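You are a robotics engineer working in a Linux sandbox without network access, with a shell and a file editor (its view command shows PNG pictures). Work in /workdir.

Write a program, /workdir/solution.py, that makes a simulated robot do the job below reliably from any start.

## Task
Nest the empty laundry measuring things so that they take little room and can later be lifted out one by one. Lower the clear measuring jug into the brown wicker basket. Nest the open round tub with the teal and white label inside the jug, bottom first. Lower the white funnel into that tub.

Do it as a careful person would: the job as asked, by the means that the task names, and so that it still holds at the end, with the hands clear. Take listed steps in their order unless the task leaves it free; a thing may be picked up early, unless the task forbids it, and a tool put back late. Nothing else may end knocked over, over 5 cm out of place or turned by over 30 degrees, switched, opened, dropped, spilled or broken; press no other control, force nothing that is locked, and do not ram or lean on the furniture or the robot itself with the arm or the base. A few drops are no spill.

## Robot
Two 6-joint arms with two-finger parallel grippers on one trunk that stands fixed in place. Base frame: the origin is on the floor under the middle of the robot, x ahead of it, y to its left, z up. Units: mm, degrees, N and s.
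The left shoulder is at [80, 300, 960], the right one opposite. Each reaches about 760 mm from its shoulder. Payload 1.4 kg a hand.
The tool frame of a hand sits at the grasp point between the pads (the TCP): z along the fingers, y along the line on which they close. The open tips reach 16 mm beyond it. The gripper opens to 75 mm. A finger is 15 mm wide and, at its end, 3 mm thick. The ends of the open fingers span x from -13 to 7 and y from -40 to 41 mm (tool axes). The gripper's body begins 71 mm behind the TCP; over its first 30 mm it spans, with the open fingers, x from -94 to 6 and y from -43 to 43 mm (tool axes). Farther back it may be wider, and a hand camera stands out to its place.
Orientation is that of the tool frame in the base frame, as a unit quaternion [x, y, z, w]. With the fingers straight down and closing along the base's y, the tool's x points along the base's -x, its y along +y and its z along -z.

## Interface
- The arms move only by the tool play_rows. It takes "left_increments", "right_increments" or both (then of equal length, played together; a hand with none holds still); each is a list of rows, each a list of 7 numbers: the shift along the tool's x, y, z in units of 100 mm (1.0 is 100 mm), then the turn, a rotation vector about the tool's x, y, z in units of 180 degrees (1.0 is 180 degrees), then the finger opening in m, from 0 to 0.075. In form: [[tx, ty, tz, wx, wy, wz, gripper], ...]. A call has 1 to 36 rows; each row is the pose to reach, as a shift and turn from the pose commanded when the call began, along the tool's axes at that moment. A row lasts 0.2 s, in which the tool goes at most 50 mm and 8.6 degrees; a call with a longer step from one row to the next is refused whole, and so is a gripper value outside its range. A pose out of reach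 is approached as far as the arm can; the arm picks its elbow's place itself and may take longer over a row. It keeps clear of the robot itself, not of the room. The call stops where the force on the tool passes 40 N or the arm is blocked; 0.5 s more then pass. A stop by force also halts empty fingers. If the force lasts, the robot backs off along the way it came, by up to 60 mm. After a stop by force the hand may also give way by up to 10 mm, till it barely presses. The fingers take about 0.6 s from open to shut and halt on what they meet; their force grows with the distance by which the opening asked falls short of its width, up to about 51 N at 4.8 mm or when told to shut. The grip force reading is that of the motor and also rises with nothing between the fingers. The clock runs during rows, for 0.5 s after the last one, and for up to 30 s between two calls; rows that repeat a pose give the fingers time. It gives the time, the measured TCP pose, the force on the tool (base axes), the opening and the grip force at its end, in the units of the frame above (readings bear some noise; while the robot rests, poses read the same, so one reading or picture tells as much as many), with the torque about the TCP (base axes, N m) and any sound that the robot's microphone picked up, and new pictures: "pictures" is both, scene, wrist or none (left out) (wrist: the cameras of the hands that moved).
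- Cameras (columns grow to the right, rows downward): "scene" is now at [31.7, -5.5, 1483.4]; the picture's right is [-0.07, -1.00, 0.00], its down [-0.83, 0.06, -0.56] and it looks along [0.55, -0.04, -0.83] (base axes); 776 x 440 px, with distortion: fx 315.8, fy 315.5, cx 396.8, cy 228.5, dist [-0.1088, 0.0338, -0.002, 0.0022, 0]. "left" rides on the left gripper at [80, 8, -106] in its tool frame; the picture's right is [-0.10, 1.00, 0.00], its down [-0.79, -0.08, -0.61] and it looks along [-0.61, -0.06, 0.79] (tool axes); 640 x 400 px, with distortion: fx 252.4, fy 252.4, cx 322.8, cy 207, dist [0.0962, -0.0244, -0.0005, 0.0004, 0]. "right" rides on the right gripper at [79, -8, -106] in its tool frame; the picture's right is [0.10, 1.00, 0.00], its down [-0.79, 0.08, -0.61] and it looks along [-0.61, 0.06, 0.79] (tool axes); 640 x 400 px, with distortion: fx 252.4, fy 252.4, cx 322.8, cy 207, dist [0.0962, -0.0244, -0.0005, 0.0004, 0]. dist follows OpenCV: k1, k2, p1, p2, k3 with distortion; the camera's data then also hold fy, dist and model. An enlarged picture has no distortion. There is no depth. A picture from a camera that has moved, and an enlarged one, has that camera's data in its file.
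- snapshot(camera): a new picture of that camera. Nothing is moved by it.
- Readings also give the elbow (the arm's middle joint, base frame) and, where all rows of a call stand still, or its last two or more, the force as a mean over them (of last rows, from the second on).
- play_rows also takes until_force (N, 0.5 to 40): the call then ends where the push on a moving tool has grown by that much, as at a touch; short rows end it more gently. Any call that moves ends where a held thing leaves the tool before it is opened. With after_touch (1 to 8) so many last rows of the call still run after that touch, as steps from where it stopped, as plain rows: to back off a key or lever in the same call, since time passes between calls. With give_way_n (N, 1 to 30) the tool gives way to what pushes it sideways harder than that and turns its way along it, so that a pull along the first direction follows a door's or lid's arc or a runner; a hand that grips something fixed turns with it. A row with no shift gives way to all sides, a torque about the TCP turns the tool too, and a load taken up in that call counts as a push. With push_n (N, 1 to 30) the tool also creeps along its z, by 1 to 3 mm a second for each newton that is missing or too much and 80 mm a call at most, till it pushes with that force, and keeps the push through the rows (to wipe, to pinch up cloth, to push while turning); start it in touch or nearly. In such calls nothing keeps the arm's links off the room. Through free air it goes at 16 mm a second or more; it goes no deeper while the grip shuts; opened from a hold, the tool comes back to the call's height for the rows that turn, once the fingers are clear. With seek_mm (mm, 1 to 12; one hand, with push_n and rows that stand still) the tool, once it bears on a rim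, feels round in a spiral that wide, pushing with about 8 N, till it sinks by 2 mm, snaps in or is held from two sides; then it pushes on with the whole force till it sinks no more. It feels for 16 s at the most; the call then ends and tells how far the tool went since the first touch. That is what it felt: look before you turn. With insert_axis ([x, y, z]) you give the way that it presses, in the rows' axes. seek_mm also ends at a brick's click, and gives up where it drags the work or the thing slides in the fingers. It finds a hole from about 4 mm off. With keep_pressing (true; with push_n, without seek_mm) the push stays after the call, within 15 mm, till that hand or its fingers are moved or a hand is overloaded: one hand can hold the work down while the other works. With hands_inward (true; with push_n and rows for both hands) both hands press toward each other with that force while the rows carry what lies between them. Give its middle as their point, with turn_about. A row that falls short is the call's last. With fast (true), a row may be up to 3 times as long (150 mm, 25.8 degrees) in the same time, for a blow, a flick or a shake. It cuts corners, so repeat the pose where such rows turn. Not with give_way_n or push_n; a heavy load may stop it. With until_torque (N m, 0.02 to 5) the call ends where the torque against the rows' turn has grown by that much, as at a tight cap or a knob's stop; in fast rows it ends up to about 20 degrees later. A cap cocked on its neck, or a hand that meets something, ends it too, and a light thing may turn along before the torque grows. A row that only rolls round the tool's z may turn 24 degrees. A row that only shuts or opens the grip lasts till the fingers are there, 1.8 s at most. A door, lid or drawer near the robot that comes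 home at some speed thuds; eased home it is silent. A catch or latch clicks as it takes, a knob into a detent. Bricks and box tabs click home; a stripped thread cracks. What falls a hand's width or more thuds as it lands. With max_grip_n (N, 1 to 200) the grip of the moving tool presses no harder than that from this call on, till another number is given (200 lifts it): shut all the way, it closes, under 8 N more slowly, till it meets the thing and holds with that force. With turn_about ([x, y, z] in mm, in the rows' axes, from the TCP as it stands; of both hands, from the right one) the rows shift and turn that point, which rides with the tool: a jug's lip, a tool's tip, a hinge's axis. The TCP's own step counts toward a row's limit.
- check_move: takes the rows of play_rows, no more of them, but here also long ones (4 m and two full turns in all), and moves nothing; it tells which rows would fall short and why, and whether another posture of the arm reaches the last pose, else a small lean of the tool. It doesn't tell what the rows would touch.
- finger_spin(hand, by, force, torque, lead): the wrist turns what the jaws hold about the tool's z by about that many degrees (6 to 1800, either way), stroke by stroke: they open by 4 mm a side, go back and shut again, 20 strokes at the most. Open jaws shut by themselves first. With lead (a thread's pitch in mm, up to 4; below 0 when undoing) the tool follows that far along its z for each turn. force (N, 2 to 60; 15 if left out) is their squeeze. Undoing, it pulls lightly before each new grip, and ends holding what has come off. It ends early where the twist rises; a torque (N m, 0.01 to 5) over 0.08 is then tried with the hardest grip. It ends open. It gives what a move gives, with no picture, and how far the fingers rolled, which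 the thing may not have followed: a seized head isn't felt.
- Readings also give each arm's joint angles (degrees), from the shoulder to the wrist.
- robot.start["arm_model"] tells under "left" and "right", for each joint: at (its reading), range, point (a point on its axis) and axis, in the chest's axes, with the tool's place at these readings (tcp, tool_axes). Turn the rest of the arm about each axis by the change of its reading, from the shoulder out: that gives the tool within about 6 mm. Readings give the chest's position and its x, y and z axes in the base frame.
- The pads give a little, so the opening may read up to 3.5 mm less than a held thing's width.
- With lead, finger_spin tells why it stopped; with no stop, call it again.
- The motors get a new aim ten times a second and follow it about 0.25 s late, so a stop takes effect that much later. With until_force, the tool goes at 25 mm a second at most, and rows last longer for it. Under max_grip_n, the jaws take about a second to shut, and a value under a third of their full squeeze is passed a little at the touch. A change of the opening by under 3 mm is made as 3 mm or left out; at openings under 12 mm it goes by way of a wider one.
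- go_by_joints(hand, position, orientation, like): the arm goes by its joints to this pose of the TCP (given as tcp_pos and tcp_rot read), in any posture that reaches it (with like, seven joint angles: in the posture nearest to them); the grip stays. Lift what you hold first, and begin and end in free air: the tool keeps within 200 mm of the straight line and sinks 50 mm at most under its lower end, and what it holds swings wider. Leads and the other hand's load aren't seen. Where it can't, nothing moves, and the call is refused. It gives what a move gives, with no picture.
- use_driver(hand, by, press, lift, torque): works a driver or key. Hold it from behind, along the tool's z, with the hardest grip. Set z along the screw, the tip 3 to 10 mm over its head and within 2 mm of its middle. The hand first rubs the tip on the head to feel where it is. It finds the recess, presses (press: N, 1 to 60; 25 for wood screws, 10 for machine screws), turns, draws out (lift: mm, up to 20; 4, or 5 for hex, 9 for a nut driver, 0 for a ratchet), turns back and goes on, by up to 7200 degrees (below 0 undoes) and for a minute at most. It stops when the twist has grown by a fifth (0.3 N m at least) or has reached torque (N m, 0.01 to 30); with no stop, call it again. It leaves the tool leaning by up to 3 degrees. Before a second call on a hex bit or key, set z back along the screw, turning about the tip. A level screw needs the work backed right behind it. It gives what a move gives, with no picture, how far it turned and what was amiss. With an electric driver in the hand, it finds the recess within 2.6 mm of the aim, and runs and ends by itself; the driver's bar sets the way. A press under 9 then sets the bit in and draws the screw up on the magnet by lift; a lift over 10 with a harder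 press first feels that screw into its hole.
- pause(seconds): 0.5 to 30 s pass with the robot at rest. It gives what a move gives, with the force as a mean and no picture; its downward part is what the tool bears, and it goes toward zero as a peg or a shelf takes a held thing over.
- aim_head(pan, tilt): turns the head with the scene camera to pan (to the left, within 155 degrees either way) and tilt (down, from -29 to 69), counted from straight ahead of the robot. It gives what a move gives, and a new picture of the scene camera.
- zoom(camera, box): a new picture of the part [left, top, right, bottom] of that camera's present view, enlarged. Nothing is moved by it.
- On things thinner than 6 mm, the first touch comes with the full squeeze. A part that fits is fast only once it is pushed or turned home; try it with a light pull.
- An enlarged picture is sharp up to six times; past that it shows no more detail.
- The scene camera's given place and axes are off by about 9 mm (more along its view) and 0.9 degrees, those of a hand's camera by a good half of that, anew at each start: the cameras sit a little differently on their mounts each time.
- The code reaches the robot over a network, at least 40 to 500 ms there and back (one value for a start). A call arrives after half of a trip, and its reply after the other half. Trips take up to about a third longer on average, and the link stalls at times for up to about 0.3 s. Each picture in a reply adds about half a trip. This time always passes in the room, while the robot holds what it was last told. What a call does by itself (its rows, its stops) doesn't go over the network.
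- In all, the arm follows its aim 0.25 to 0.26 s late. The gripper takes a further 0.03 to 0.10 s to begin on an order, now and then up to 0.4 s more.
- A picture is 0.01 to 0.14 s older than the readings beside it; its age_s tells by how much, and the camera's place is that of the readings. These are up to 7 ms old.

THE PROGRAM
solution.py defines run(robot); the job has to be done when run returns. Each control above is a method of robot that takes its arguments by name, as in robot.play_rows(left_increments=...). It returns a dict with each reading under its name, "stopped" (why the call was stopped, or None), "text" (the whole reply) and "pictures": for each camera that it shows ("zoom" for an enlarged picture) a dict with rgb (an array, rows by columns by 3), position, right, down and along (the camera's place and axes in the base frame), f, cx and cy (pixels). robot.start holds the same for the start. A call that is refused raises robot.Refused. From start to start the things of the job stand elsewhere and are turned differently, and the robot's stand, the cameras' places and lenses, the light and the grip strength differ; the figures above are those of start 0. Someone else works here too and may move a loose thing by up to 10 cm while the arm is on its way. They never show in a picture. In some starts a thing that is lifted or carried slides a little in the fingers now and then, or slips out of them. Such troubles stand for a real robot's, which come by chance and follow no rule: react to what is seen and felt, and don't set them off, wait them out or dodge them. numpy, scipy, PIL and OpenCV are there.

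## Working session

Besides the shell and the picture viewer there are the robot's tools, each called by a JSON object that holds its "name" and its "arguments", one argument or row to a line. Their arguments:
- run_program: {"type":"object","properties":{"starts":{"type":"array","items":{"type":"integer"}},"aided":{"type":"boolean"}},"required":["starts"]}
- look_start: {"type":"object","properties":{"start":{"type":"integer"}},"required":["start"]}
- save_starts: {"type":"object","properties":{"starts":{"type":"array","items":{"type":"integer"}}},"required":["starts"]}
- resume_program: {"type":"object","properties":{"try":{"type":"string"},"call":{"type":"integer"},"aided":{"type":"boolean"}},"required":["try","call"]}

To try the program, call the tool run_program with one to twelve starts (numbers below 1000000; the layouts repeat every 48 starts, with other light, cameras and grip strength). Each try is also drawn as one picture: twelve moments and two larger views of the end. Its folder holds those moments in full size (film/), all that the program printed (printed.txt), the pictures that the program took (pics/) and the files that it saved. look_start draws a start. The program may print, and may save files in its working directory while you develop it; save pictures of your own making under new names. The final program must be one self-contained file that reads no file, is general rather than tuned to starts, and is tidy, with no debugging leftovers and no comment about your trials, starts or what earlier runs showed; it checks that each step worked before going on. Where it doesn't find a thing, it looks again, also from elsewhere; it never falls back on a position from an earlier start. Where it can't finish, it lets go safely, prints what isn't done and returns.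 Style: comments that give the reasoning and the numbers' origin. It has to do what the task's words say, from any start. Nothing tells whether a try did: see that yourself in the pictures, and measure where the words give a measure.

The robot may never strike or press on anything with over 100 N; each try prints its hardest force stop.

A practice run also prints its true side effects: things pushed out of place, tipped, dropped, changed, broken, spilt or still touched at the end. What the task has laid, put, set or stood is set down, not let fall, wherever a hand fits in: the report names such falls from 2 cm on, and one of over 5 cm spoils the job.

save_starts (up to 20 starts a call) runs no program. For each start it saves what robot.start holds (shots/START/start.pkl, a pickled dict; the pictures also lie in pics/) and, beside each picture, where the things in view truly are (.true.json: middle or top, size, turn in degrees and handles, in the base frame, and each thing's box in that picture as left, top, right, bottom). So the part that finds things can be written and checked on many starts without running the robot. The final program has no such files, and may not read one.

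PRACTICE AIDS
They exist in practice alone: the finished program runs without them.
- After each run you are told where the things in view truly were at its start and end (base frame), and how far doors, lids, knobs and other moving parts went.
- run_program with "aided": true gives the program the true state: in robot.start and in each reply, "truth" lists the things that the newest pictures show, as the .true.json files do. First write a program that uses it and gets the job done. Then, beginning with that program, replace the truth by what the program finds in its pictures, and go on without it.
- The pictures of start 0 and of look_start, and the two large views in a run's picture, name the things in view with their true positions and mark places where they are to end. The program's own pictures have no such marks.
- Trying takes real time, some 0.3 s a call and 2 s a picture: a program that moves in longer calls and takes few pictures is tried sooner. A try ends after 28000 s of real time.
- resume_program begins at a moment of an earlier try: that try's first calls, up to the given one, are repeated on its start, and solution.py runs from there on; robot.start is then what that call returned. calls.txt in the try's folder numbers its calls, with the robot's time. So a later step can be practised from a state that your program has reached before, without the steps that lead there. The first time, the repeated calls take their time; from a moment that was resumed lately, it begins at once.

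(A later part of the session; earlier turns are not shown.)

```bash
cd /workdir/dev; cat p2b_calib.py p2c_find.py p3_arm.py
```

```text
# ---------------------------------------------------------------- the head camera's mount

def mount_error(pictures):
    """How the head camera truly sits on its mount, from pictures at several turns of the head.
    Laid flat on the counter, all of them must show its pattern in the same places."""
    pixel = 3.0
    corner = np.array([450.0, -800.0, COUNTER + 2])  # the 2 mm allow for the cloths on it

    def on_counter(cells):
        return corner + pixel * np.concatenate([cells, 0 * cells[..., :1]], -1)

    def flat(picture):
        at = picture.project(on_counter(np.stack(np.meshgrid(np.arange(350), np.arange(434)), -1))).astype(np.float32)
        grey = cv2.remap(picture.layers[0], at[..., 0], at[..., 1], cv2.INTER_CUBIC)
        detail = cv2.GaussianBlur(grey, (0, 0), 1) - cv2.GaussianBlur(grey, (0, 0), 8)
        return np.clip(128 + 300 * detail, 0, 255).astype(np.uint8), picture.holds(at).astype(np.uint8)

    *others, main = pictures
    view, shown = flat(main)
    marks = cv2.goodFeaturesToTrack(view, 400, 0.03, 9, mask=shown, blockSize=7)
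    pairs = []
    for picture in others:
        other = flat(picture)[0]
        there, found, _ = cv2.calcOpticalFlowPyrLK(view, other, marks, None, maxLevel=2)
        back = cv2.calcOpticalFlowPyrLK(other, view, there, None, maxLevel=2)[0]
        sure = (found & (np.linalg.norm(back - marks, axis=2) < 0.3) & picture.holds(picture.project(on_counter(there))))[:, 0] > 0
        pairs.append((on_counter(marks[sure, 0]), picture, on_counter(there[sure, 0])))

    def corrected(points, picture, error):
        true = picture.remounted(error)
        rays = (points - picture.eye) @ picture.axes.T @ true.axes
        return (true.eye + rays * (corner[2] - true.eye[2]) / rays[:, 2:])[:, :2]

    def misfit(error):
        # The last terms hold the error near its stated size, about 9 mm and 0.9 degrees.
        return np.concatenate([(corrected(here, main, error) - corrected(there, picture, error)).ravel()
                               for here, picture, there in pairs] + [error / [10, 10, 15, 1.2, 1.2, 1.2]])

    # Marks on things that stand above the counter don't fit, and are given little weight.
    rough = least_squares(misfit, np.zeros(6), loss="soft_l1", f_scale=0.5).x
    return least_squares(misfit, rough, loss="cauchy", f_scale=0.7).x


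# ---------------------------------------------------------------- finding things in a picture

def lattice(half_x, half_y, step):
    xs, ys = (np.arange(-(half // step), half // step + 1) * step for half in (half_x, half_y))
    return np.stack(np.meshgrid(xs, ys, [0.0]), -1).reshape(-1, 3)


def likely_places(picture, kind, squares, allowed):
    """(match, pose) of an upright thing's body: the best in each 100 mm square of a region."""
    found = []
    for square in squares:
        shifts = lattice(50, 50, 4)
        places = square + shifts
        shifts = shifts[allowed(places) & picture.holds(picture.project(places + 0.8 * kind.height * UP))]
        if len(shifts):
            pose = Pose.upright(square, bearing(square))
            scores = sweep(picture, kind.body, pose, shifts, 1.6)
            found.append((scores.max(), pose.shifted(shifts[scores.argmax()])))
    return sorted(found, key=lambda one: -one[0])


def turned_to_fit(picture, kind, pose):
    """The pose, turned about its own axis so that the handle or tab lies where it shows."""
    if not kind.marks:
        return pose
    poses = [pose * Pose.upright(np.zeros(3), angle) for angle in np.arange(0, 360, 3.0)]

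    def evidence(candidate):
        along, shown = alignment(picture, kind.marks, candidate, 0.8)
        # Marks that should show and don't count against a turn; hidden ones say nothing.
        return ((along - 0.15) * shown).sum()

    return max(poses, key=evidence)


def settled(picture, kind, pose, slack):
    """The pose and match of a thing that stands within slack (mm) of this pose."""
    shifts = lattice(slack, slack, 2)
    pose = pose.shifted(shifts[sweep(picture, kind.body, pose, shifts, 1.2).argmax()])
    pose = turned_to_fit(picture, kind, fit(picture, kind.body, pose, pose.p, [10, 10, 0, 0, 0, 0], reach=3)[0])
    return fit(picture, kind.outline, pose, pose.p, [10, 10, 0, 0, 0, 5], reach=2)


def contrast(picture, image, ends, shifts, inner, outer):
    """How much brighter an image is inside a contour than outside, at many shifts. The strokes
    run anticlockwise as seen, and the image is read so many mm to their right."""
    points = ends.mean(1)
    right = np.cross(ends[:, 1] - ends[:, 0], picture.eye - points)
    right /= np.linalg.norm(right, axis=1, keepdims=True)
    inner, outer = (picture.project(points + distance * right + shifts[:, None]) for distance in (inner, outer))
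    shown = picture.holds(inner) & picture.holds(outer)
    steps = (picture.sample(image, inner) - picture.sample(image, outer)).clip(-1, 1)
    return (steps * shown).sum(1) / np.maximum(shown.sum(1), 0.6 * shown.shape[1])


def basket_in(picture, middle, half_x, half_y):
    """The basket's pose and match. Along the far side and both ends, its rim must be wicker
    coloured and what lies just beyond must not."""
    wicker = np.clip((picture.brown - 0.16) / 0.24, 0, 1)
    best = Pose.upright(middle, 0), 0
    for step, shifts, angles in ((12, lattice(half_x, half_y, 12), np.arange(0, 180, 6.0)),
                                 (4, lattice(16, 16, 4), np.arange(-6, 7, 1.5)),
                                 (1.5, lattice(5, 5, 1), np.arange(-1.5, 2, 0.5))):
        soft = cv2.GaussianBlur(wicker, (0, 0), 0.5 * step * picture.scale(middle))
        start, best = best[0], (None, -2)
        for angle in angles:
            pose = Pose.upright(start.p, start.yaw + angle)
            rope = pose(BASKET_ROPE)
            skyline = np.abs(wrap(bearing(rope[:, 1] - rope[:, 0]) - bearing(rope[:, 0] - picture.eye) + 90)) > 68
            scores = contrast(picture, soft, rope[skyline], shifts, 5.5 - step, 8.5 + step)  # the rope's radius is 7 mm
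            if scores.max() > best[1]:
                best = pose.shifted(shifts[scores.argmax()]), scores.max()
    return best


def into_basket(picture, basket):
    """The picture without what the basket's near wall hides."""
    rope = basket(BASKET_ROPE[:, 0] * [0.96, 0.94, 1])
    return picture.within(picture.area(np.r_[rope, rope + 200 * level(bearing(basket.p - picture.eye))], 0))


def haze(picture, basket):
    """The picture as it shows the clear jug in the basket. Wicker, lit or shaded, has a fixed
    share of blue to red; the jug adds grey, and so blue beyond that share."""
    floor = picture.project(basket(lattice(140, 90, 3) + BASKET_FLOOR * UP))
    red, _, blue = picture.sample(picture.rgb, floor[picture.holds(floor)]).T + 1
    share = np.percentile(blue / red, 30)
    grey = ((picture.rgb[..., 2] - share * picture.rgb[..., 0]) / np.median(red)).astype(np.float32)
    # Opening takes out the bright gaps of the weave, and leaves the jug's silhouette.
    size = int(6 * picture.scale(basket.p)) | 1
    solid = cv2.morphologyEx(cv2.GaussianBlur(grey, (0, 0), 1), cv2.MORPH_OPEN, np.ones((size, size)))
    return picture.showing([grey.clip(None, 0.33), 1.5 * solid.clip(None, 0.33)], 0.08)


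def without_weave(picture, basket):
    """The picture as it shows white things in the basket: wicker is dark in blue, and opening
    takes out the bright gaps of the weave."""
    size = int(6 * picture.scale(basket.p)) | 1
    blue = cv2.morphologyEx(cv2.GaussianBlur(picture.rgb[..., 2], (0, 0), 0.7), cv2.MORPH_OPEN, np.ones((size, size)))
    return picture.showing([np.log(blue + 60)], 0.02)


def jug_in_basket(picture, basket):
    """The pose and match of the jug, from a picture of its haze."""
    wicker = picture.within(picture.area(basket(BASKET_ROPE[:, 0]), 0))
    low, high = (48, 3), (59, 144)
    place = basket.p + BASKET_FLOOR * UP
    for step, shifts in ((8, lattice(112, 56, 6) @ basket.R.T), (4, lattice(12, 12, 2)), (2.5, lattice(4, 4, 1))):
        left, right = facing(picture.eye - place, low, high)
        sides = flanks(picture.eye - place, low, high)
        half = len(sides) // 2
        # Its thick foot is hazier than the rest, and so shows all round.
        contour = np.concatenate([arc(*high, right, left + 360), sides[:half, ::-1], arc(*low), sides[half:]])
        soft = cv2.GaussianBlur(picture.layers[1] / 0.175, (0, 0), 0.5 * step * picture.scale(place))
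        scores = contrast(wicker, soft, contour + place, shifts, -step, step)
        place = place + shifts[scores.argmax()]
    return settled(picture, JUG, Pose.upright(place, 0), 6)[0], scores.max()


def standing_in(picture, kind, basket):
    """The pose and match of the likeliest upright thing of this kind in the basket."""
    squares = basket.p + (BASKET_FLOOR + JUG_FOOT * (kind is TUB)) * UP + lattice(100, 100, 100)
    found = likely_places(picture, kind, squares, lambda places: inside_basket(basket, places) > 40)
    return settled(picture, kind, found[0][1], 8) if found else (basket, 0)


def is_white_inside(picture, tub):
    """The jug has nearly the tub's outline, but the wicker's brown shows through it."""
    mouth = picture.project(tub(lattice(28, 28, 4) + TUB.height * UP))
    return np.median(picture.sample(picture.brown, mouth)) < 0.08


def in_hand(picture, kind, expected, tool):
    """The pose and match of a held thing. The hand is up to 15 mm off its readings, and the
    thing may have swung between the pads. One picture hardly tells its distance, so its
    height is kept near what the readings say."""
    shifts, tries = lattice(21, 21, 3), []
    for angle in range(-24, 25, 6):
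        pose = expected.turned(angle * tool.R[:, 1], tool.p)
        scores = sweep(picture, kind.body, pose, shifts, 1.6)
        tries.append((scores.max() - 0.01 * abs(angle), pose, shifts[scores.argmax()]))
    _, prior, shift = max(tries, key=lambda one: one[0])
    return fit(picture, kind.outline, prior, tool.p, [10, 10, 3, 2, 2, 3], prior.shifted(shift), reach=3)


def still_there(before, now, kind, pose):
    """What share of the edges by which a thing was found in one picture shows in a later one."""
    (then, seen), (still, shown) = (alignment(picture, kind.outline, pose, 1.2) for picture in (before, now))
    weight = then.clip(0) * seen * shown
    # The 2 keeps a thing that is all but hidden from counting as gone.
    return (weight @ still + 2) / (weight @ then + 2)


def spout_in(picture, tub):
    """The best match of the funnel's spout in the tub's mouth, which is all that shows of the
    funnel there. It rests on its tab, and so leans by about 19 degrees to any side."""
    mouth = picture.within(picture.area(tub(arc(TUB.radius - 3, TUB.height)[:, 0]), 0))
    leaning = Pose([-7, 0, 19], turn([0, 19, 0]))
    return max(sweep(mouth, funnel_spout, tub * Pose.upright(np.zeros(3), yaw) * leaning, lattice(14, 14, 1), 0.7).max()
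               for yaw in range(0, 360, 20))


# ---------------------------------------------------------------- the arms

ROOTS = {"left": np.array([60.0, 300.0, 960.0]), "right": np.array([60.0, -300.0, 960.0])}  # on the first joints


class Arm:
    """The joints are soft and sticky, so the tool rests some millimetres off its command.
    Every move is therefore counted from where the tool has been read to be."""

    def __init__(self, robot, hand):
        self.robot, self.hand, self.root = robot, hand, ROOTS[hand]
        self.opening = 75
        self.read(robot.start)

    def read(self, reply):
        def reading(name):
            return np.array(reply[f"{self.hand}_{name}"], float)
        self.pose = Pose(reading("tcp_pos"), Rotation.from_quat(reading("tcp_rot")).as_matrix())
        self.elbow, self.gap, self.support = reading("elbow"), reading("opening"), reading("force")[2]
        self.stopped = reply["stopped"]

    @property
    def holds(self):
        """Shut on nothing, the fingers read under 1 mm; the thinnest wall reads as 3 mm."""
        return self.opening == 0 and self.gap > 1.5

    def play(self, rows):
        self.read(self.robot.play_rows(**{f"{self.hand}_increments": rows}))

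    def move(self, target, opening=None):
        """Go straight to a pose, easing in and out, at up to 45 mm and 8 degrees a row."""
        self.opening = self.opening if opening is None else opening
        step = self.pose.inverse() * target
        shift, twist = step.p, turn_vector(step.R)
        count = int(1.5 * max(np.linalg.norm(shift) / 45, np.linalg.norm(twist) / 8)) + 2
        t = np.arange(1, count + 1) / count
        self.play([[*(part * shift / 100).tolist(), *(part * twist / 180).tolist(), self.opening / 1000]
                   for part in t * t * (3 - 2 * t)])

    def settle(self, target, opening=None, within=3.0):
        """Go to a pose and make up for what friction has kept back."""
        for _ in range(3):
            self.move(target, opening)
            if self.stopped or np.linalg.norm(target.p - self.pose.p) < within:
                break

    def set_fingers(self, opening):
        self.opening = opening
        self.play([[0, 0, 0, 0, 0, 0, opening / 1000]] * 2)

    def feel_down(self, target):
        """Sink to a pose in steps of 8 mm, and stop where something bears the hand: the tool
        stalls and the force rises, by about 0.85 N for each millimetre that is kept back.
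        Returns how far above the pose the tool has ended."""
        free, stalls = [], 0
        while self.pose.p[2] > target.p[2] + 2 and not self.stopped:
            before = self.pose.p[2]
            self.move(target.at_height(max(before - 8, target.p[2] - 1)))
            if before - self.pose.p[2] > 3:
                free, stalls = free + [self.support], 0
                continue
            stalls += 1
            # Friction alone reads as up to 3 N on the way down.
            if self.support > (np.median(free) if free else 3) + 6 or stalls > 5:
                self.move(self.pose.shifted(7 * UP))  # takes the push off, and no more
                break
        return self.pose.p[2] - target.p[2]

    def hiding(self, picture):
        """The picture with this arm in the way: the fingers, the camera and its stalk, the
        gripper's body, the wrist and the forearm."""
        parts = [(finger_points(self.gap), 4), (BULK[:1, :3], 22), (BULK[:3, :3], 9),
                 (np.array([(x, y, -85) for x in (-85, -3) for y in (-35, 35)] + [(-44, 0, -240)]), 25)]
        for points, margin in parts:
            picture = picture.behind(self.pose(points), margin)
        return picture.behind(np.array([self.pose([-44, 0, -220]), self.elbow]), 55)

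    def park(self):
        """Fold the arm out to its side, where it hides nothing from the head camera."""
        heading = np.sign(self.root[1]) * 50
        self.move(Pose(self.root + 160 * level(heading), aimed(heading, 10)), 20)

    def withdraw(self):
        """Go straight up till the fingers clear every rim, and park."""
        self.settle(self.pose.at_height(max(self.pose.p[2], 975)), within=8)
        self.park()
```

```bash
cd /workdir/dev; cat p4_plan.py p5_eyes.py
```

```text
# ---------------------------------------------------------------- planning

def aimed(heading, pitch):
    """The tool's axes with the fingers closing level, square to the heading, and leaning
    toward it by pitch from straight down. Leaning is what gives these arms their reach."""
    return turn(times(heading, UP)) @ turn(times(-pitch, [0, 1, 0])) @ np.diag([-1.0, 1.0, -1.0])


def reach(root, tool):
    """How far a tool pose lies inside the arm's reach. The lengths are those of the arm model:
    the wrist's centre is fixed to the tool and lies in the arm's upright plane; from there it
    is 74 mm to the fifth joint, 252.3 to the elbow and 264 to the shoulder."""
    wrist = tool([-43.5, 0, -166.6]) - root
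    fingers = tool.R[..., 2]
    way = (fingers * level(bearing(wrist))).sum(-1) + 1j * fingers[..., 2]
    span = across(wrist) - 20 + 1j * wrist[..., 2] - 74 * way / np.abs(way)
    cosine = (np.abs(span) ** 2 + 252.3 ** 2 - 264 ** 2) / (2 * 252.3 * np.abs(span))
    fifth = wrap(np.degrees(np.angle(span / way) - np.arccos(cosine.clip(-1, 1))) - 13.7)
    # The fifth joint ends at 88 degrees either way; a degree of it is about 4 mm at the tool.
    return np.minimum(516.3 - np.abs(span), 4 * (88 - np.abs(fifth)))


def finger_points(opening):
    """The fingers' outer edges in the tool's frame. Each is a plate with a straight edge at
    x = 7 and a slanted one, and a rib that thickens from the 3 mm of its tip."""
    slanted = ((16, -8), (8, -14), (0, -20), (-10, -28), (-20, -37), (-30, -48), (-40, -60), (-55, -90))
    return np.array([(x, side * (opening / 2 + thick), z) for z, edge in slanted for side in (-1, 1)
                     for x, thick in ((7, 3 + 0.3 * (16 - z)), (edge, 3))])


# The hand's camera, its stalk and the gripper's body, as balls: x, y, z, radius.
BULK = np.array([(80, 0, -113, 20), (50, 0, -113, 12), (20, 0, -113, 12), (-44, 0, -120, 50)])


def least(values):
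    return values.min(-1, keepdims=True)


def bulk_room(tool, distance):
    return least(distance(tool(BULK[:, :3])) - BULK[:, 3])


def room(tool, opening, distance):
    """The least distance of the whole hand from something."""
    return np.minimum(least(distance(tool(finger_points(opening)))), bulk_room(tool, distance))


def from_things(basket, cups):
    """The distance of points from the counter, the basket's wall and upright round things,
    each given as (pose, radius, height)."""
    def distance(points):
        z = points[..., 2]
        wall = np.maximum(np.abs(inside_basket(basket, points)) - BASKET_WALL, z - COUNTER - BASKET.height)
        return np.min([z - COUNTER, wall] + [np.maximum(across(points - pose.p) - radius, z - pose.p[2] - height)
                                             for pose, radius, height in cups], axis=0)
    return distance


def best_plan(weigh, *ranges):
    """Choose a plan's free numbers from their ranges. weigh gives a cost and a list of
    (margin, margin wanted). The ranges are sampled at random, then ever closer round the best
    samples. Returns the numbers, their cost and their least margin."""
    low, high = np.array(ranges, float).T
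    chance = np.random.default_rng(0)
    samples = chance.uniform(low, high, (8000, len(low)))
    for spread in (0.1, 0.05, 0.02, 0.01, 0):
        cost, margins = weigh(*samples.T[..., None])
        for margin, wanted in margins:
            cost = cost + 10 * (1 - margin / wanted).clip(0) ** 2
        order = np.argsort(cost[:, 0])[:40]
        best = samples[order[0]], cost[order[0], 0], min(margin[order[0], 0] for margin, _ in margins)
        scatter = spread * (high - low) * chance.normal(size=(40, 40, len(low)))
        scatter[0] = 0
        samples = (samples[order] + scatter).reshape(-1, len(low)).clip(low, high)
    return best


def heading_of(tool):
    return bearing(tool.R[..., 1]) - 90


def in_sight(tool, point):
    """How far the gripper's body and the wrist keep off the head camera's line to a point."""
    line = (point - HEAD) / np.linalg.norm(point - HEAD, axis=-1, keepdims=True)
    return least(np.linalg.norm(np.cross(tool([(-44, 0, -110), (-44, 0, -200)]) - HEAD, line), axis=-1) - 55)


class Move:
    """A plan for one arm to take a thing and to put it where it belongs. `grip_at` and `end_at`
    turn free numbers into a tool pose, a cost and margins. A swing is the angle from the arm's
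    own bearing to the hand's heading. `held` is the thing's pose in the tool's frame."""

    def __init__(self, arm, poses):
        self.arm, self.root, self.thing = arm, arm.root, poses[self.kind]
        self.among(poses)
        numbers, self.cost, self.margin = best_plan(self.weighed, *self.grips, *self.ends)
        self.grip, self.numbers = self.grip_at(*numbers[:3])[0], numbers[3:]
        self.lifted = self.over(self.grip, self.grip.inverse() * self.thing)

    def among(self, poses):
        self.poses = poses
        self.others = from_things(poses[BASKET], [(pose, kind.radius + 3, kind.height) for kind, pose in poses.items()
                                                  if kind not in (BASKET, self.kind)])

    def weighed(self, *numbers):
        """A grip is only as good as the way of putting the thing down that it allows."""
        grip, cost, margins = self.grip_at(*numbers[:3])
        held = grip.inverse() * self.thing
        end_cost, end_margins = self.weighed_end(held, *numbers[3:])
        return cost + end_cost + (numbers[0] / 60) ** 2, margins + end_margins + [
            (reach(self.root, grip), 25), (reach(self.root, self.over(grip, held)), 25),
            (room(grip, self.opening, self.others), 12)]

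    def weighed_end(self, held, *numbers):
        end, cost, margins = self.end_at(held, *numbers)
        beside = self.beside(end, held)
        hidden = (self.kind.radius - in_sight(beside, (beside * held)([0, 0, self.kind.height / 2]))).clip(0)
        return cost + (numbers[0] / 60) ** 2 + (hidden / 25) ** 2, margins + [
            (reach(self.root, tool), 25) for tool in (end, self.over(end, held), beside)]

    def end(self, held):
        """The tool's pose at which to let go. The plan is changed only if it has lost its room,
        and then as little as will do."""
        def weigh(*numbers):
            cost, margins = self.weighed_end(held, *numbers)
            return cost + sum(((new - old) / 20) ** 2 for new, old in zip(numbers, self.numbers)), margins

        if min(margin.min() for margin, _ in weigh(*self.numbers[:, None, None])[1]) < -2:
            self.numbers, _, margin = best_plan(weigh, *self.ends)
            if margin < -5:
                raise Setback(f"the {self.kind.name} can't be brought into the {self.into.name} as it is held")
        return self.end_at(held, *self.numbers)[0]

    def over(self, tool, held):
        """This pose at the height at which the thing's foot passes 20 mm over the highest rim."""
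        thing = tool * held
        droop = self.kind.radius * np.sin(np.radians(thing.tilt))
        return tool.shifted(times(self.highest_rim + 20 + droop - thing.p[..., 2], UP))

    def beside(self, end, held):
        """Where the head camera sees both the held thing and the place that it is to go."""
        return self.over(end, held).shifted([0, np.sign(self.root[1]) * 90, 0])

    def standing(self, held, spot, swing):
        """The held thing upright at spot, turned so as to give the hand this swing."""
        return Pose.upright(spot, bearing(spot - self.root) + swing - heading_of(held.inverse()))


class CupMove(Move):
    """The jug and the tub are too wide for the gripper, so they are pinched by the wall."""
    grips = (-60, 60), (-1, 1), (15, 60)  # swing, left or right, pitch
    opening, gaps, allowance = 44, (1.5, 11), 22

    def pinch(self, swing, side, pitch):
        """The fingers close along a radius and can only lean along the rim, so they take it
        on the left or the right. The hand is rolled by the wall's slope, which leaves the
        cup hanging upright."""
        heading = bearing(self.thing.p - self.root) + swing
        side = np.where(side < 0, -1, 1)
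        point = self.thing.p + times(side * (self.kind.radius - 1), level(heading + 90)) + self.pinch_height * UP
        return Pose(point, turn(times(-side * self.slope, level(heading))) @ aimed(heading, pitch))


class JugMove(CupMove):
    kind, into = JUG, BASKET
    release, overshoot = 30, 15
    pinch_height, slope = 136, 4.0
    highest_rim = COUNTER + BASKET.height
    ends = (-50, 50), (-100, 100), (-45, 45)  # swing, place along and across the basket

    def grip_at(self, swing, side, pitch):
        tool = self.pinch(swing, side, pitch)
        # The handle takes up the first 25 degrees of the rim either way, fingers included,
        # and the spout the last 42. A degree is a millimetre there.
        angle = np.abs(wrap(bearing(tool.p - self.thing.p) - self.thing.yaw))
        return tool, ((pitch - 28) / 25) ** 2, [(angle - 25, 25), (138 - angle, 20)]

    def end_at(self, held, swing, along, aside):
        basket = self.poses[BASKET]
        spot = basket(np.stack([along, aside, 0 * along + BASKET_FLOOR], -1))
        jug = self.standing(held, spot, swing)
        tool = jug * held.inverse()
        footprint = np.r_[JUG.radius * level(np.arange(0, 360, 30.0)), [(102, -12, 0), (102, 12, 0)]]
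        free = least(inside_basket(basket, jug(footprint))) - BASKET_WALL
        # Both arms have to work here later, and do so best within 500 mm of their roots.
        far = sum(((across(spot - root) - 500).clip(0) / 50) ** 2 for root in ROOTS.values())
        return tool, far + (along / 120) ** 2, [(free, 25), (room(tool, self.opening, self.others), 12)]


class TubMove(CupMove):
    kind, into = TUB, JUG
    release, overshoot = 12, 0
    pinch_height, slope = 119, 2.7
    highest_rim = COUNTER + BASKET_FLOOR + JUG.height
    ends = ((-50, 50),)  # swing

    def grip_at(self, swing, side, pitch):
        return self.pinch(swing, side, pitch), ((pitch - 28) / 25) ** 2, []

    def end_at(self, held, swing):
        tub = self.standing(held, self.poses[JUG].p + (JUG_FOOT + 16) * UP, swing)
        tool = tub * held.inverse()
        # The gap round the tub is 5 mm. Setting the tub 3 mm off centre makes room for the outer finger.
        tool = tool.shifted(3 * level(bearing(tub.p - tool.p)))
        return tool, 0, [(room(tool, 12, from_things(self.poses[BASKET], [])), 12)]


class FunnelMove(Move):
    """The funnel stands on its mouth and is taken by the spout. With its tab it is 91 mm long,
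    and the tub narrows from 100 to 88 mm: level, it would wedge half way down. It goes in
    tipped by 22 degrees toward the tab, which shortens it to 85 mm, and ends loose on the floor."""
    kind, into = FUNNEL, TUB
    release, overshoot, gaps = 26, 10, (10, 21)
    opening = 60
    highest_rim = TubMove.highest_rim
    grips = (-70, 70), (-1, 1), (15, 62)  # swing, unused, pitch
    ends = (-60, 60), (-15, 15), (0, 44)  # swing, tip across the tab, height over the tub's floor

    def grip_at(self, swing, _, pitch):
        heading = bearing(self.thing.p - self.root) + swing
        # The pads are wider behind the TCP, so the spout is taken 3 mm behind it.
        point = self.thing.p + 3 * level(heading) + 75 * UP
        return Pose(point, aimed(heading, pitch)), ((pitch - 35) / 40) ** 2, []

    def end_at(self, held, swing, aside, height):
        tub, jug = self.poses[TUB], self.poses[JUG]
        tip = turn(np.stack([aside, 0 * aside + 22, 0 * aside], -1))
        # The middle of mouth and tab goes on the tub's axis; the tipped tab hangs 17 mm under it.
        middle = self.standing(held, tub.p + times(2 + 17 + height, UP), swing)
        tool = middle * Pose(rotated(tip, [-7, 0, 0]), tip) * held.inverse()
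        # A point of the fingers is free if it is within a rim or above it.
        fingers = tool(finger_points(18))
        mouths = [(least(np.maximum(kind.radius - 2 - across(fingers - pose.p), fingers[..., 2] - pose.p[2] - kind.height)), 3)
                  for pose, kind in ((tub, TUB), (jug, JUG))]
        return tool, (height / 15) ** 2 + (aside / 15) ** 2, mouths + [(bulk_room(tool, self.others), 10)]

    @property
    def allowance(self):
        """How far short it may stop, if it is not to drop by more than 48 mm."""
        return 48 - self.numbers[2]


# ---------------------------------------------------------------- looking
# Where things are is kept in a dict of poses by kind. Each limit on a match lies between what
# the thing gives when it is there and what wicker, tiles and cloth give by chance.

def in_basket(poses, kind):
    return kind in poses and inside_basket(poses[BASKET], poses[kind].p) > 0


def nested(poses, kind):
    """Whether a thing is where the job wants it. Side by side, two would be twice as far apart."""
    if kind is JUG:
        return in_basket(poses, JUG)
    outer = JUG if kind is TUB else TUB
    return nested(poses, outer) and kind in poses and across(poses[kind].p - poses[outer].p) < 45


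class Eyes:
    """The head camera, helped by those of the hands where it misses something."""
    TILT = 55  # shows the counter from its near edge to beyond the arms' reach

    def __init__(self, robot, arms):
        self.robot, self.arms, self.found_in = robot, arms, {}
        self.error = np.zeros(6)
        turns = (-35, 40), (35, 40), (0, 20), (0, self.TILT)
        self.error = mount_error([self.aim(pan, tilt) for pan, tilt in turns])

    def aim(self, pan, tilt=TILT):
        self.told = Picture(self.robot.aim_head(pan=pan, tilt=tilt)["pictures"]["scene"])
        return self.past_arms(self.told.remounted(self.error))

    def past_arms(self, picture):
        for arm in self.arms:
            picture = arm.hiding(picture)
        return picture

    def close_up(self, point, half):
        """An enlarged picture of what lies within half (mm) of a point."""
        true = self.told.remounted(self.error)
        size, reach_px = np.array([true.width, true.height]), half * true.scale(point)
        middle = true.project(point).clip(0, size)
        box = np.r_[middle - reach_px, middle + reach_px].clip(0, np.tile(size, 2))
        reply = self.robot.zoom(camera="scene", box=box.astype(int).tolist())
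        picture = Picture(reply["pictures"]["zoom"], self.told.white)
        picture.eye, picture.axes = true.eye, picture.axes @ self.told.axes.T @ true.axes
        return self.past_arms(picture)

    def basket_view(self, basket):
        return self.close_up(basket.p + 90 * UP, 170)

    def view_of(self, kind, pose, margin=45):
        return self.close_up(pose([0, 0, kind.height / 2]), margin + kind.height / 2)

    def hand_view(self, arm):
        """A picture of this arm's half of the counter, from its hand."""
        arm.move(Pose(arm.root + [220, 0, 40], aimed(0, 10)))
        picture = Picture(self.robot.snapshot(camera=arm.hand)["pictures"][arm.hand])
        arm.park()
        return picture

    def survey(self):
        """The poses of all the things that can be found. While one is missing it is looked for
        again, with the head turned to either side and then from the hands."""
        best = {}
        for pan, from_hands in ((0, False), (20, False), (-20, False), (0, True)):
            best = max(best, self.look_round(pan, from_hands), key=len)
            if len(best) == 4:
                break
        if pan:
            self.aim(0)
        return best

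    def look_round(self, pan, from_hands):
        poses = self.basket_with_contents(pan)
        if not poses or len(poses) == 4:
            return poses
        if from_hands:
            # A hand camera may be some degrees off, which is 40 mm on the counter, so the head
            # still measures the place. Having two witnesses, it needs less of a match.
            tiles, slack, lenience = [self.hand_view(arm) for arm in self.arms], 40, 0.8
        else:
            tiles, slack, lenience = [self.close_up(np.array([510, y, COUNTER + 50]), 240) for y in (-330, 330)], 12, 1
        for kind in (TUB, FUNNEL, JUG):  # the faintest last, when the others' places are ruled out
            if kind not in poses:
                self.look_on_counter(kind, poses, tiles, slack, lenience * kind.sure)
        return poses

    def basket_with_contents(self, pan=0):
        rough = basket_in(self.aim(pan), np.array([550, 0, COUNTER]), 180, 500)[0]
        view = self.basket_view(rough)
        basket, match = basket_in(view, rough.p, 24, 24)
        note('basket', basket, match)
        if match < BASKET.sure:
            return {}
        poses, inside = {BASKET: basket}, into_basket(view, basket)
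        tub, match = standing_in(inside, TUB, basket)
        note('nested tub', tub, match)
        if match > TUB.sure and is_white_inside(inside, tub):
            poses[TUB], self.found_in[TUB] = tub, inside
            note('hole', None, spout_in(inside, tub))
            if spout_in(inside, tub) > FUNNEL.sure:
                poses[FUNNEL] = tub
            inside = inside.behind(tub(TUB.hull()), 3)
            if FUNNEL not in poses:  # it may have missed the tub
                view = without_weave(inside, basket)
                funnel, match = standing_in(view, FUNNEL, basket)
                note('loose funnel', funnel, match)
                if match > 0.8 * FUNNEL.sure:
                    poses[FUNNEL], self.found_in[FUNNEL] = funnel, view
        self.found_in[JUG] = haze(inside, basket)
        jug, match = jug_in_basket(self.found_in[JUG], basket)
        note('nested jug', jug, match)
        if match > JUG.sure and (TUB not in poses or across(jug.p - tub.p) > 100):
            poses[JUG] = jug
        elif TUB in poses:
            poses[JUG] = tub.shifted(-JUG_FOOT * UP)  # round the tub, the jug hardly shows
        return poses

    def look_on_counter(self, kind, poses, tiles, slack, sure):
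        """Look closely at the two likeliest places in the tiles, and enter the thing if it is there."""
        hull = poses[BASKET](BASKET_HULL)

        def free(places):
            return np.all([across(places - pose.p) > 80 for other, pose in poses.items() if other is not BASKET]
                          + [inside_basket(poses[BASKET], places) < -30], axis=0)

        squares = np.array([550, 0, COUNTER]) + lattice(200, 700, 100)
        places = [found for tile in tiles for found in likely_places(tile.behind(hull, 8), kind, squares, free)]
        for _, place in sorted(places, key=lambda one: -one[0])[:2]:
            view = self.view_of(kind, place, 33 + slack).behind(hull, 8)
            pose, match = settled(view, kind, place, slack)
            note('counter ' + kind.name, pose, match, _)
            if match > sure:
                poses[kind], self.found_in[kind] = pose, view
                return

    def unmoved(self, kind, poses, carried=None):
        """Whether a thing is still where it was found. `carried` is (kind, pose) of a held thing."""
        pose, basket = poses[kind], poses[BASKET]
        view = self.basket_view(basket) if in_basket(poses, kind) else self.view_of(kind, pose)
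        if carried:
            view = view.behind(carried[1](carried[0].hull()), 8)
        if kind is BASKET:
            now, match = basket_in(view, basket.p, 24, 24)
            note('unmoved basket', now, match)
            return match > 0.7 * BASKET.sure and across(now.p - basket.p) < 8
        if kind is JUG and in_basket(poses, JUG):
            view = haze(into_basket(view, basket), basket)
        if kind is FUNNEL and in_basket(poses, FUNNEL):
            view = without_weave(view, basket)
        note('unmoved ' + kind.name, pose, still_there(self.found_in[kind], view, kind, pose))
        return still_there(self.found_in[kind], view, kind, pose) > 0.45

    def held(self, kind, expected, tool):
        """The pose of a held thing as it is seen, or as expected if it can't be made out."""
        pose, match = in_hand(self.view_of(kind, expected), kind, expected, tool)
        note('expected ' + kind.name, expected, 0)
        note('held ' + kind.name, pose, match)
        return pose if match > 0.4 else expected

    def came_along(self, kind, put, lifted):
        """Whether a thing shows better where the hand would have lifted it than where it was put."""
        view = self.close_up(put.p + kind.height * UP, 130)
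        there, here = (sweep(view, kind.body, pose, lattice(12, 12, 2), 1.2).max() for pose in (put, lifted))
        note('along ' + kind.name, None, there, here)
        return here > max(there, 0.8 * kind.sure)
```

```bash
cd /workdir/dev; cat p6_job.py hook.py; cat exp9.py; cat t8.py; cat t20.py; cat t22.py; cat lg.py
```

```text
# ---------------------------------------------------------------- the job

class Setback(Exception):
    """A step did not work out; the job goes on from a fresh look at the counter."""


class Impasse(Exception):
    """Going on would not help, or would do harm."""


class Job:
    def __init__(self, robot):
        self.arms = [Arm(robot, hand) for hand in ROOTS]
        for arm in self.arms:
            arm.move(Pose(arm.pose.p + 90 * UP, aimed(0, 15)))  # the hands start as low as the things' rims
            arm.park()
        self.eyes = Eyes(robot, self.arms)
        self.poses = {}

    def left_to_do(self):
        """Look at everything afresh. Returns the steps whose result does not show, in their order."""
        self.poses = self.eyes.survey()
        return [step for step in (JugMove, TubMove, FunnelMove) if not nested(self.poses, step.kind)]

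    def transfer(self, step):
        """Move one thing to its place, with the arm that is better placed for it."""
        for kind in (BASKET, step.kind):
            if kind not in self.poses:
                raise Impasse(f"the {kind.name} can't be found")
        move = min((step(arm, self.poses) for arm in self.arms), key=lambda move: move.cost)
        note('plan', None, move.arm.hand, 180 - move.grip.tilt, move.margin, *move.numbers)
        if move.margin < -3:  # the hand's model is some millimetres too large
            raise Setback(f"no hand can get at the {step.kind.name}")
        try:
            self.put(move, self.take(move))
        except Setback:
            self.set_back(move)
            move.arm.withdraw()
            raise
        move.arm.withdraw()

    def go(self, move, target, within=5, opening=None):
        """Move through free air, and see that it was free and that nothing was lost on the way."""
        arm = move.arm
        arm.settle(target, opening, within)
        self.check_hold(move)
        if arm.stopped:
            raise Setback(f"the {arm.hand} arm was stopped on its way")

    def check_hold(self, move):
        if move.arm.opening == 0 and not move.arm.holds:
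            raise Setback(f"the {move.kind.name} has slipped out of the fingers")

    def take(self, move):
        """Grip the thing and lift it. Returns its pose in the tool's frame."""
        arm, name = move.arm, move.kind.name
        self.go(move, move.lifted, within=30, opening=move.opening)
        self.go(move, move.grip.at_height(move.thing.p[2] + move.kind.height + 40), within=3)
        if not self.eyes.unmoved(move.kind, self.poses):
            raise Setback(f"the {name} is no longer where it was seen")
        short = arm.feel_down(move.grip)
        if short > 5:
            raise Setback(f"the fingers met something on their way to the {name}")
        arm.set_fingers(0)
        note('grip', None, short, arm.gap)
        if not move.gaps[0] < arm.gap < move.gaps[1]:
            arm.set_fingers(move.opening)
            raise Setback(f"the fingers did not shut on the {name} as they should")
        held = arm.pose.inverse() * move.thing
        self.go(move, move.lifted)
        return held

    def put(self, move, held):
        """Bring the held thing to its place. If that place has moved or is missed, look again."""
        arm = move.arm
        for _ in range(4):
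            held = self.line_up(move, held)
            if self.eyes.unmoved(move.into, self.poses, (move.kind, arm.pose * held)) and self.lower(move, held):
                return self.let_go(move, held)
            note('AGAIN', None, 0)
            self.go(move, move.over(arm.pose, held))
            self.go(move, move.lifted, within=20)  # from there, the arm hides nothing of the basket
            self.poses.update(self.eyes.basket_with_contents())
            move.among(self.poses)
        raise Setback(f"the {move.kind.name} does not go into the {move.into.name}")

    def line_up(self, move, held):
        """Bring the thing beside its place and see how it hangs, till the plan holds still."""
        arm = move.arm
        for looks in range(3):
            beside = move.beside(move.end(held), held)
            step = arm.pose.inverse() * beside
            # Over a short step, the errors of the hand's readings stay what they were.
            if looks and np.linalg.norm(step.p) < 25 and np.linalg.norm(turn_vector(step.R)) < 10:
                break
            self.go(move, beside)
            if move.kind is JUG:  # too faint to be measured so, and the basket has room to spare
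                break
            held = arm.pose.inverse() * self.eyes.held(move.kind, arm.pose * held, arm.pose)
        return held

    def lower(self, move, held):
        """Lower the thing by feel. Returns whether it got down to its place."""
        arm, end = move.arm, move.end(held)
        self.go(move, move.over(end, held), within=3)
        note('over ' + move.kind.name, arm.pose * held, 0, fresh=1)
        short = arm.feel_down(end.shifted(-move.overshoot * UP)) - move.overshoot
        self.check_hold(move)
        note('down ' + move.kind.name, arm.pose * held, short, *move.numbers, fresh=1)
        return short < move.allowance

    def let_go(self, move, held):
        arm = move.arm
        if move.kind is not TUB:
            return arm.set_fingers(move.release)
        # The outer finger has no room to open, so the hand gives way toward the tub's middle.
        inward = level(bearing((arm.pose * held).p - arm.pose.p))
        arm.move(arm.pose.shifted(4 * inward), move.release)
        arm.set_fingers(move.release)
        # That finger is a wedge between tub and jug, and could lift both. Rolling the hand
        # inward about the fingertip takes it off both walls. A lift of 45 mm then shows whether
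        # it is free, with the jug still deep in the basket if it is not.
        seated, low = self.poses[JUG].shifted(JUG_FOOT * UP), arm.pose
        for roll in (12, 20, 26):
            rolled = low.turned(roll * np.cross(UP, inward), low([0, 0, 16]) - move.release / 2 * inward)
            arm.settle(rolled)
            arm.settle(rolled.shifted(45 * UP), within=6)
            if not self.eyes.came_along(TUB, seated, seated.shifted(arm.pose.p - rolled.p)):
                return
            note('HANGS', None, 0)
        arm.settle(rolled)
        raise Impasse("the tub clings to the open fingers, so the hand stays where it is")

    def set_back(self, move):
        """Stand what the hand still holds where it was taken from, and open the fingers."""
        arm = move.arm
        if arm.holds:
            arm.settle(arm.pose.at_height(move.lifted.p[2]), within=8)
            arm.settle(move.lifted)
            arm.feel_down(move.grip.shifted(-10 * UP))
        if arm.opening == 0:
            arm.set_fingers(move.release)


def run(robot):
    job = Job(robot)
    steps = job.left_to_do()
    for _ in range(9):  # the three steps, and six more tries among them
        if not steps:
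            break
        try:
            job.transfer(steps[0])
        except Setback as why:
            note('SETBACK', None, str(why))
            print(f"Looking again: {why}.")
        except Impasse as why:
            note('SETBACK', None, str(why))
            print(f"Giving up: {why}.")
            break
        steps = job.left_to_do()
    for step in steps:
        print(f"Not done: the {step.kind.name} is not seen in the {step.into.name}.")


# ---- dev hook
import pickle, json
LOG=open('log.txt','w'); MOVES=open('moves.txt','w')
NAME={JUG:'measuring jug',TUB:'empty stain powder tub',FUNNEL:'funnel',BASKET:'wicker basket'}
class Spy:
    def __init__(s,r): s.r=r; s.start=r.start; s.truth={}; s.n=0; s.arms=[]; s.t=0
    def __getattr__(s,name):
        def call(**kw):
            rep=getattr(s.r,name)(**kw); s.t=rep.get('t',s.t)
            for t in rep.get('truth') or []: s.truth[t['name']]=t
            if rep.get('pictures'):
                s.n+=1; arms={a.hand:dict(p=a.pose.p,R=a.pose.R,elbow=a.elbow,gap=a.gap) for a in s.arms}
                tag='head' if s.n<5 else name
                pickle.dump({'rep':rep,'arms':arms,'truth':dict(s.truth)},open(f'{s.n:03d}_{tag}.pkl','wb'))
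            return rep
        return call
_init=Arm.__init__
def init(self,robot,hand): _init(self,robot,hand); SPY.arms.append(self)
Arm.__init__=init
_play=Arm.play
def play(self,rows):
    _play(self,rows)
    print(SPY.t,self.hand[0],len(rows),self.pose.p.round(1),'Fz',self.support,'gap',self.gap,self.stopped,file=MOVES,flush=True)
    if self.stopped: note('STOP',None,self.stopped)
Arm.play=play
def note(tag,pose,*vals,fresh=0):
    if fresh and SPY.truth: SPY.snapshot(camera='scene')
    row=dict(tag=tag,n=SPY.n,t=SPY.t,vals=[v if isinstance(v,str) else round(float(v),2) for v in vals])
    k=[k for k in NAME if k.name==tag.split()[-1]]
    if pose is not None:
        row['p']=pose.p.tolist(); row['R']=pose.R.tolist()
        if k and NAME[k[0]] in SPY.truth:
            k=k[0]; t=SPY.truth[NAME[k]]
            row['err']=(pose([{JUG:15,FUNNEL:7.5}.get(k,0),0,k.height/2])-t['centre']).round().tolist()
            dy=wrap(pose.yaw-t['yaw']); row['dyaw']=round(float(0 if k is TUB else wrap(2*dy)/2 if k is BASKET else dy)); row['tilt']=[round(float(pose.tilt)),t['tilt']]; row['foot']=t['foot_top_z'][0]
    row['truth']={k.name:[*t['centre'],t['yaw'],t['tilt']] for k in NAME for t in [SPY.truth.get(NAME[k])] if t}
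    print(json.dumps(row),file=LOG,flush=True)
_run=run
def run(robot):
    global SPY
    SPY=Spy(robot); _run(SPY); note('END',None)


NAME={JUG:'measuring jug',TUB:'empty stain powder tub',FUNNEL:'funnel',BASKET:'wicker basket'}
SPEED=[45]; GRIP=[200]
def move(self, target, opening=None):
    self.opening = self.opening if opening is None else opening
    step = self.pose.inverse() * target
    shift, twist = step.p, turn_vector(step.R)
    count = min(36,int(1.5 * max(np.linalg.norm(shift) / SPEED[0], np.linalg.norm(twist) / 8)) + 2)
    t = np.arange(1, count + 1) / count
    self.play([[*(part * shift / 100).tolist(), *(part * twist / 180).tolist(), self.opening / 1000] for part in t * t * (3 - 2 * t)])
def play(self,rows):
    r=self.robot.play_rows(**{f"{self.hand}_increments": rows},max_grip_n=GRIP[0]); self.read(r); self.force=r[self.hand+'_gripper_force']
Arm.move=move; Arm.play=play
def run(robot):
    arms=[Arm(robot,h) for h in ROOTS]; T={}
    for arm in arms: arm.move(Pose(arm.pose.p + 90 * UP, aimed(0, 15))); arm.park()
    robot.aim_head(pan=0,tilt=55)
    def look():
        for t in robot.snapshot(camera='scene')['truth']: T[t['name']]=t
    def poses():
        look(); return {k:Pose.upright((np.array(T[n]['centre'])-{JUG:15,FUNNEL:7.5}.get(k,0)*level(T[n]['yaw']))*[1,1,0]+750*UP,T[n]['yaw']) for k,n in NAME.items()}
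    k=int(robot.start['left_tcp_pos'][0]*10+robot.start['right_tcp_pos'][1]*10)
    for M,arm in [(M,arms[M is JugMove]) for M in MOVES]:
        out=[]; K=M.kind; base=M.pinch_height; home=None
        def rel(): look(); t=T[NAME[K]]; return t['centre'][2]+K.height/2-arm.pose.p[2]
        def bad(): return T[NAME[K]]['tilt']>20 or T[NAME[K]]['centre'][2]<700
        P=poses()
        for n in range(N):
            deep,grip=CFG[K.name][(k+n)%len(CFG[K.name])]
            SPEED[0]=45; GRIP[0]=grip; M.pinch_height=base-deep
            for _ in range(2):
                m=M(arm,P); arm.move(m.lifted,m.opening); arm.settle(m.grip.at_height(750+K.height+40))
                if n: break
                Q=poses()
                if across(Q[K].p-P[K].p)<5: break
                P=Q
            if home is None: home=P[K].p+[max(0,P[BASKET].p[0]-20-P[K].p[0]),0,0]
            arm.feel_down(m.grip); arm.set_fingers(0); g0=arm.gap; r0=rel(); o=f"{deep}/{grip}:"; SPEED[0]=25
            back=m.grip.shifted(home-P[K].p)
            for i,tgt in enumerate((m.lifted.shifted(15*UP),m.lifted.shifted([0,-np.sign(arm.root[1])*200,40]),back.at_height(m.lifted.p[2]+30))):
                arm.move(tgt)
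                if not arm.holds: o+=f'OUT{i}'; break
            if arm.holds:
                o+=f"{r0-rel():.0f},g{arm.gap-g0:.1f}"; arm.settle(back.shifted(50*UP)); arm.feel_down(back.shifted(-20*UP))
            arm.set_fingers(30); SPEED[0]=45; arm.move(arm.pose.at_height(1000))
            if 'OUT' in o: arm.park()
            T[NAME[K]]=dict(T[NAME[K]],centre=[0,0,0]); Q=poses()
            if 'OUT' in o: o+=' '+str((Q[K].p-P[K].p)[:2].round().astype(int).tolist()).replace(' ','')
            P=Q; out.append(o+(' FLOOR' if T[NAME[K]]['centre'][2]<700 else ' TIP' if bad() else ''))
            if bad(): break
        arm.park(); print(K.name,' | '.join(out))
from vt import *
import json,time
def layout(s):
    T={}
    for f in glob.glob(f'../shots/{s}/**/*.true.json',recursive=True):
        j=json.load(open(f)); j=j['things'] if isinstance(j,dict) and 'things' in j else j
        for t in j: T[t['name']]=t
    out={}
    for k,n in NAME.items():
        if n not in T: return None
        t=T[n]; c=np.array(t['centre']); c[2]=750
        out[k]=Pose.upright(c-{JUG:15,FUNNEL:7.5}.get(k,0)*level(t['yaw']),t['yaw'])
    return out
def desc(root,T): 
    return f"sw{wrap(heading_of(T)-bearing(T.p-root)):4.0f} p{180-T.tilt:3.0f}"
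class A:
    def __init__(s,h): s.hand=h; s.root=ROOTS[h]
if __name__=='__main__':
  for s in range(30):
    P=layout(s)
    if not P: continue
    o=f'{s:2d}'; t0=time.time()
    for M in (JugMove,TubMove,FunnelMove):
        m=min((M(A(h),P) for h in ROOTS),key=lambda m:m.cost); g=m.grip; r=m.root; held=g.inverse()*P[M.kind]; e=m.end(held); P[M.kind]=e*held
        b=m.beside(e,held); v=in_sight(b,(b*held)([0,0,M.kind.height/2]))[0]
        o+=f' |{m.arm.hand[0]} {desc(r,g)}>{desc(r,e)} m{m.margin:3.0f} v{v:3.0f}'
    print(o,'drop',round(m.numbers[2]),f'{time.time()-t0:.0f}s')
from t8 import *
from multiprocessing import Pool
PM=float(sys.argv[1])
CupMove.grips=(-60,60),(-1,1),(15,PM); FunnelMove.grips=(-70,70),(-1,1),(15,max(62,PM))
def one(a):
    s,seed=a; P=layout(s)
    if not P: return None
    g=np.random.default_rng(s*100+seed)
    for k in (JUG,TUB,FUNNEL):
        for _ in range(50):
            q=P[k].shifted(g.uniform(60,100)*level(g.uniform(0,360)))
            if inside_basket(P[BASKET],q.p)<-k.radius-25 and q.p[0]>330 and all(across(q.p-P[o].p)>k.radius+o.radius+30 for o in (JUG,TUB,FUNNEL) if o is not k): P[k]=q;break
    out=[]
    for M in (JugMove,TubMove,FunnelMove):
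        m=min((M(A(h),P) for h in ROOTS),key=lambda m:m.cost); held=m.grip.inverse()*P[M.kind]
        out.append((s,M.kind.name,P[M.kind].p[:2].round().tolist(),round(float(across(P[M.kind].p-m.root))),round(m.margin),round(180-m.grip.tilt),round(m.numbers[-1])))
        P[M.kind]=m.end_at(held,*m.numbers)[0]*held
    return out
if __name__=='__main__':
    with Pool(os.cpu_count()) as p: R=[r for r in p.map(one,[(s,k) for s in range(30) for k in range(3)]) if r]
    bad=[o for r in R for o in r if o[4]<-3]; print(len(R),'bad',bad)
    print('funnel drops >36:',[o[6] for r in R for o in r if o[1]=='funnel' and o[6]>36])
import glob,re,json,sys
for d in sorted(sum((glob.glob(f'../runs/{p}_*') for p in sys.argv[1:]),[])):
    try: M=[l for l in open(d+'/moves.txt')]; rows=[json.loads(l) for l in open(d+'/log.txt')]
    except: continue
    m=[(float(l.split()[0]),float(re.search(r'gap (\S+)',l).group(1))) for l in M]; o=''
    for i,r in enumerate(rows):
        if r['tag']=='grip':
            k=[j for j,x in enumerate(m) if x[0]<=r['t']+1e-6][-1]; gs=[]
            for t,g in m[k:]:
                if g>gs[0]+3 if gs else False: break
                gs.append(g)
            nxt=[x for x in rows[i+1:] if x['tag'].startswith(('expected','over jug','SETB'))][:1]
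            e=f"{nxt[0]['tag'].split()[-1][0]}z{nxt[0]['err'][2]:.0f}" if nxt and 'err' in nxt[0] else 'X'
            o+=f" [{gs[0]}>{gs[min(1,len(gs)-1)]}>{min(gs)} {e}]"
    print(d[8:11],d.split('start')[1],o)
import sys,json,re
def rows(f): return [json.loads(l) for l in open(f+'/log.txt')]
def show(r):
    o=f"{r['n']}:{r['tag']} "+' '.join(str(v) for v in r['vals'])
    if 'err' in r: o+=' e'+','.join(str(int(x)) for x in r['err'])+(f" y{r['dyaw']}" if r['dyaw'] else '')+(f" t{r['tilt'][0]}/{r['tilt'][1]}" if any(r['tilt']) else '')
    if r['tag'].startswith('down') and 'foot' in r: o+=f" z{r['foot']:.0f}"
    return o
if __name__=='__main__':
    pat=sys.argv[1]
    for f in sys.argv[2:]:
        print('==',f.split('/')[-1],' | '.join(show(r) for r in rows(f) if re.search(pat,r['tag'])))
```

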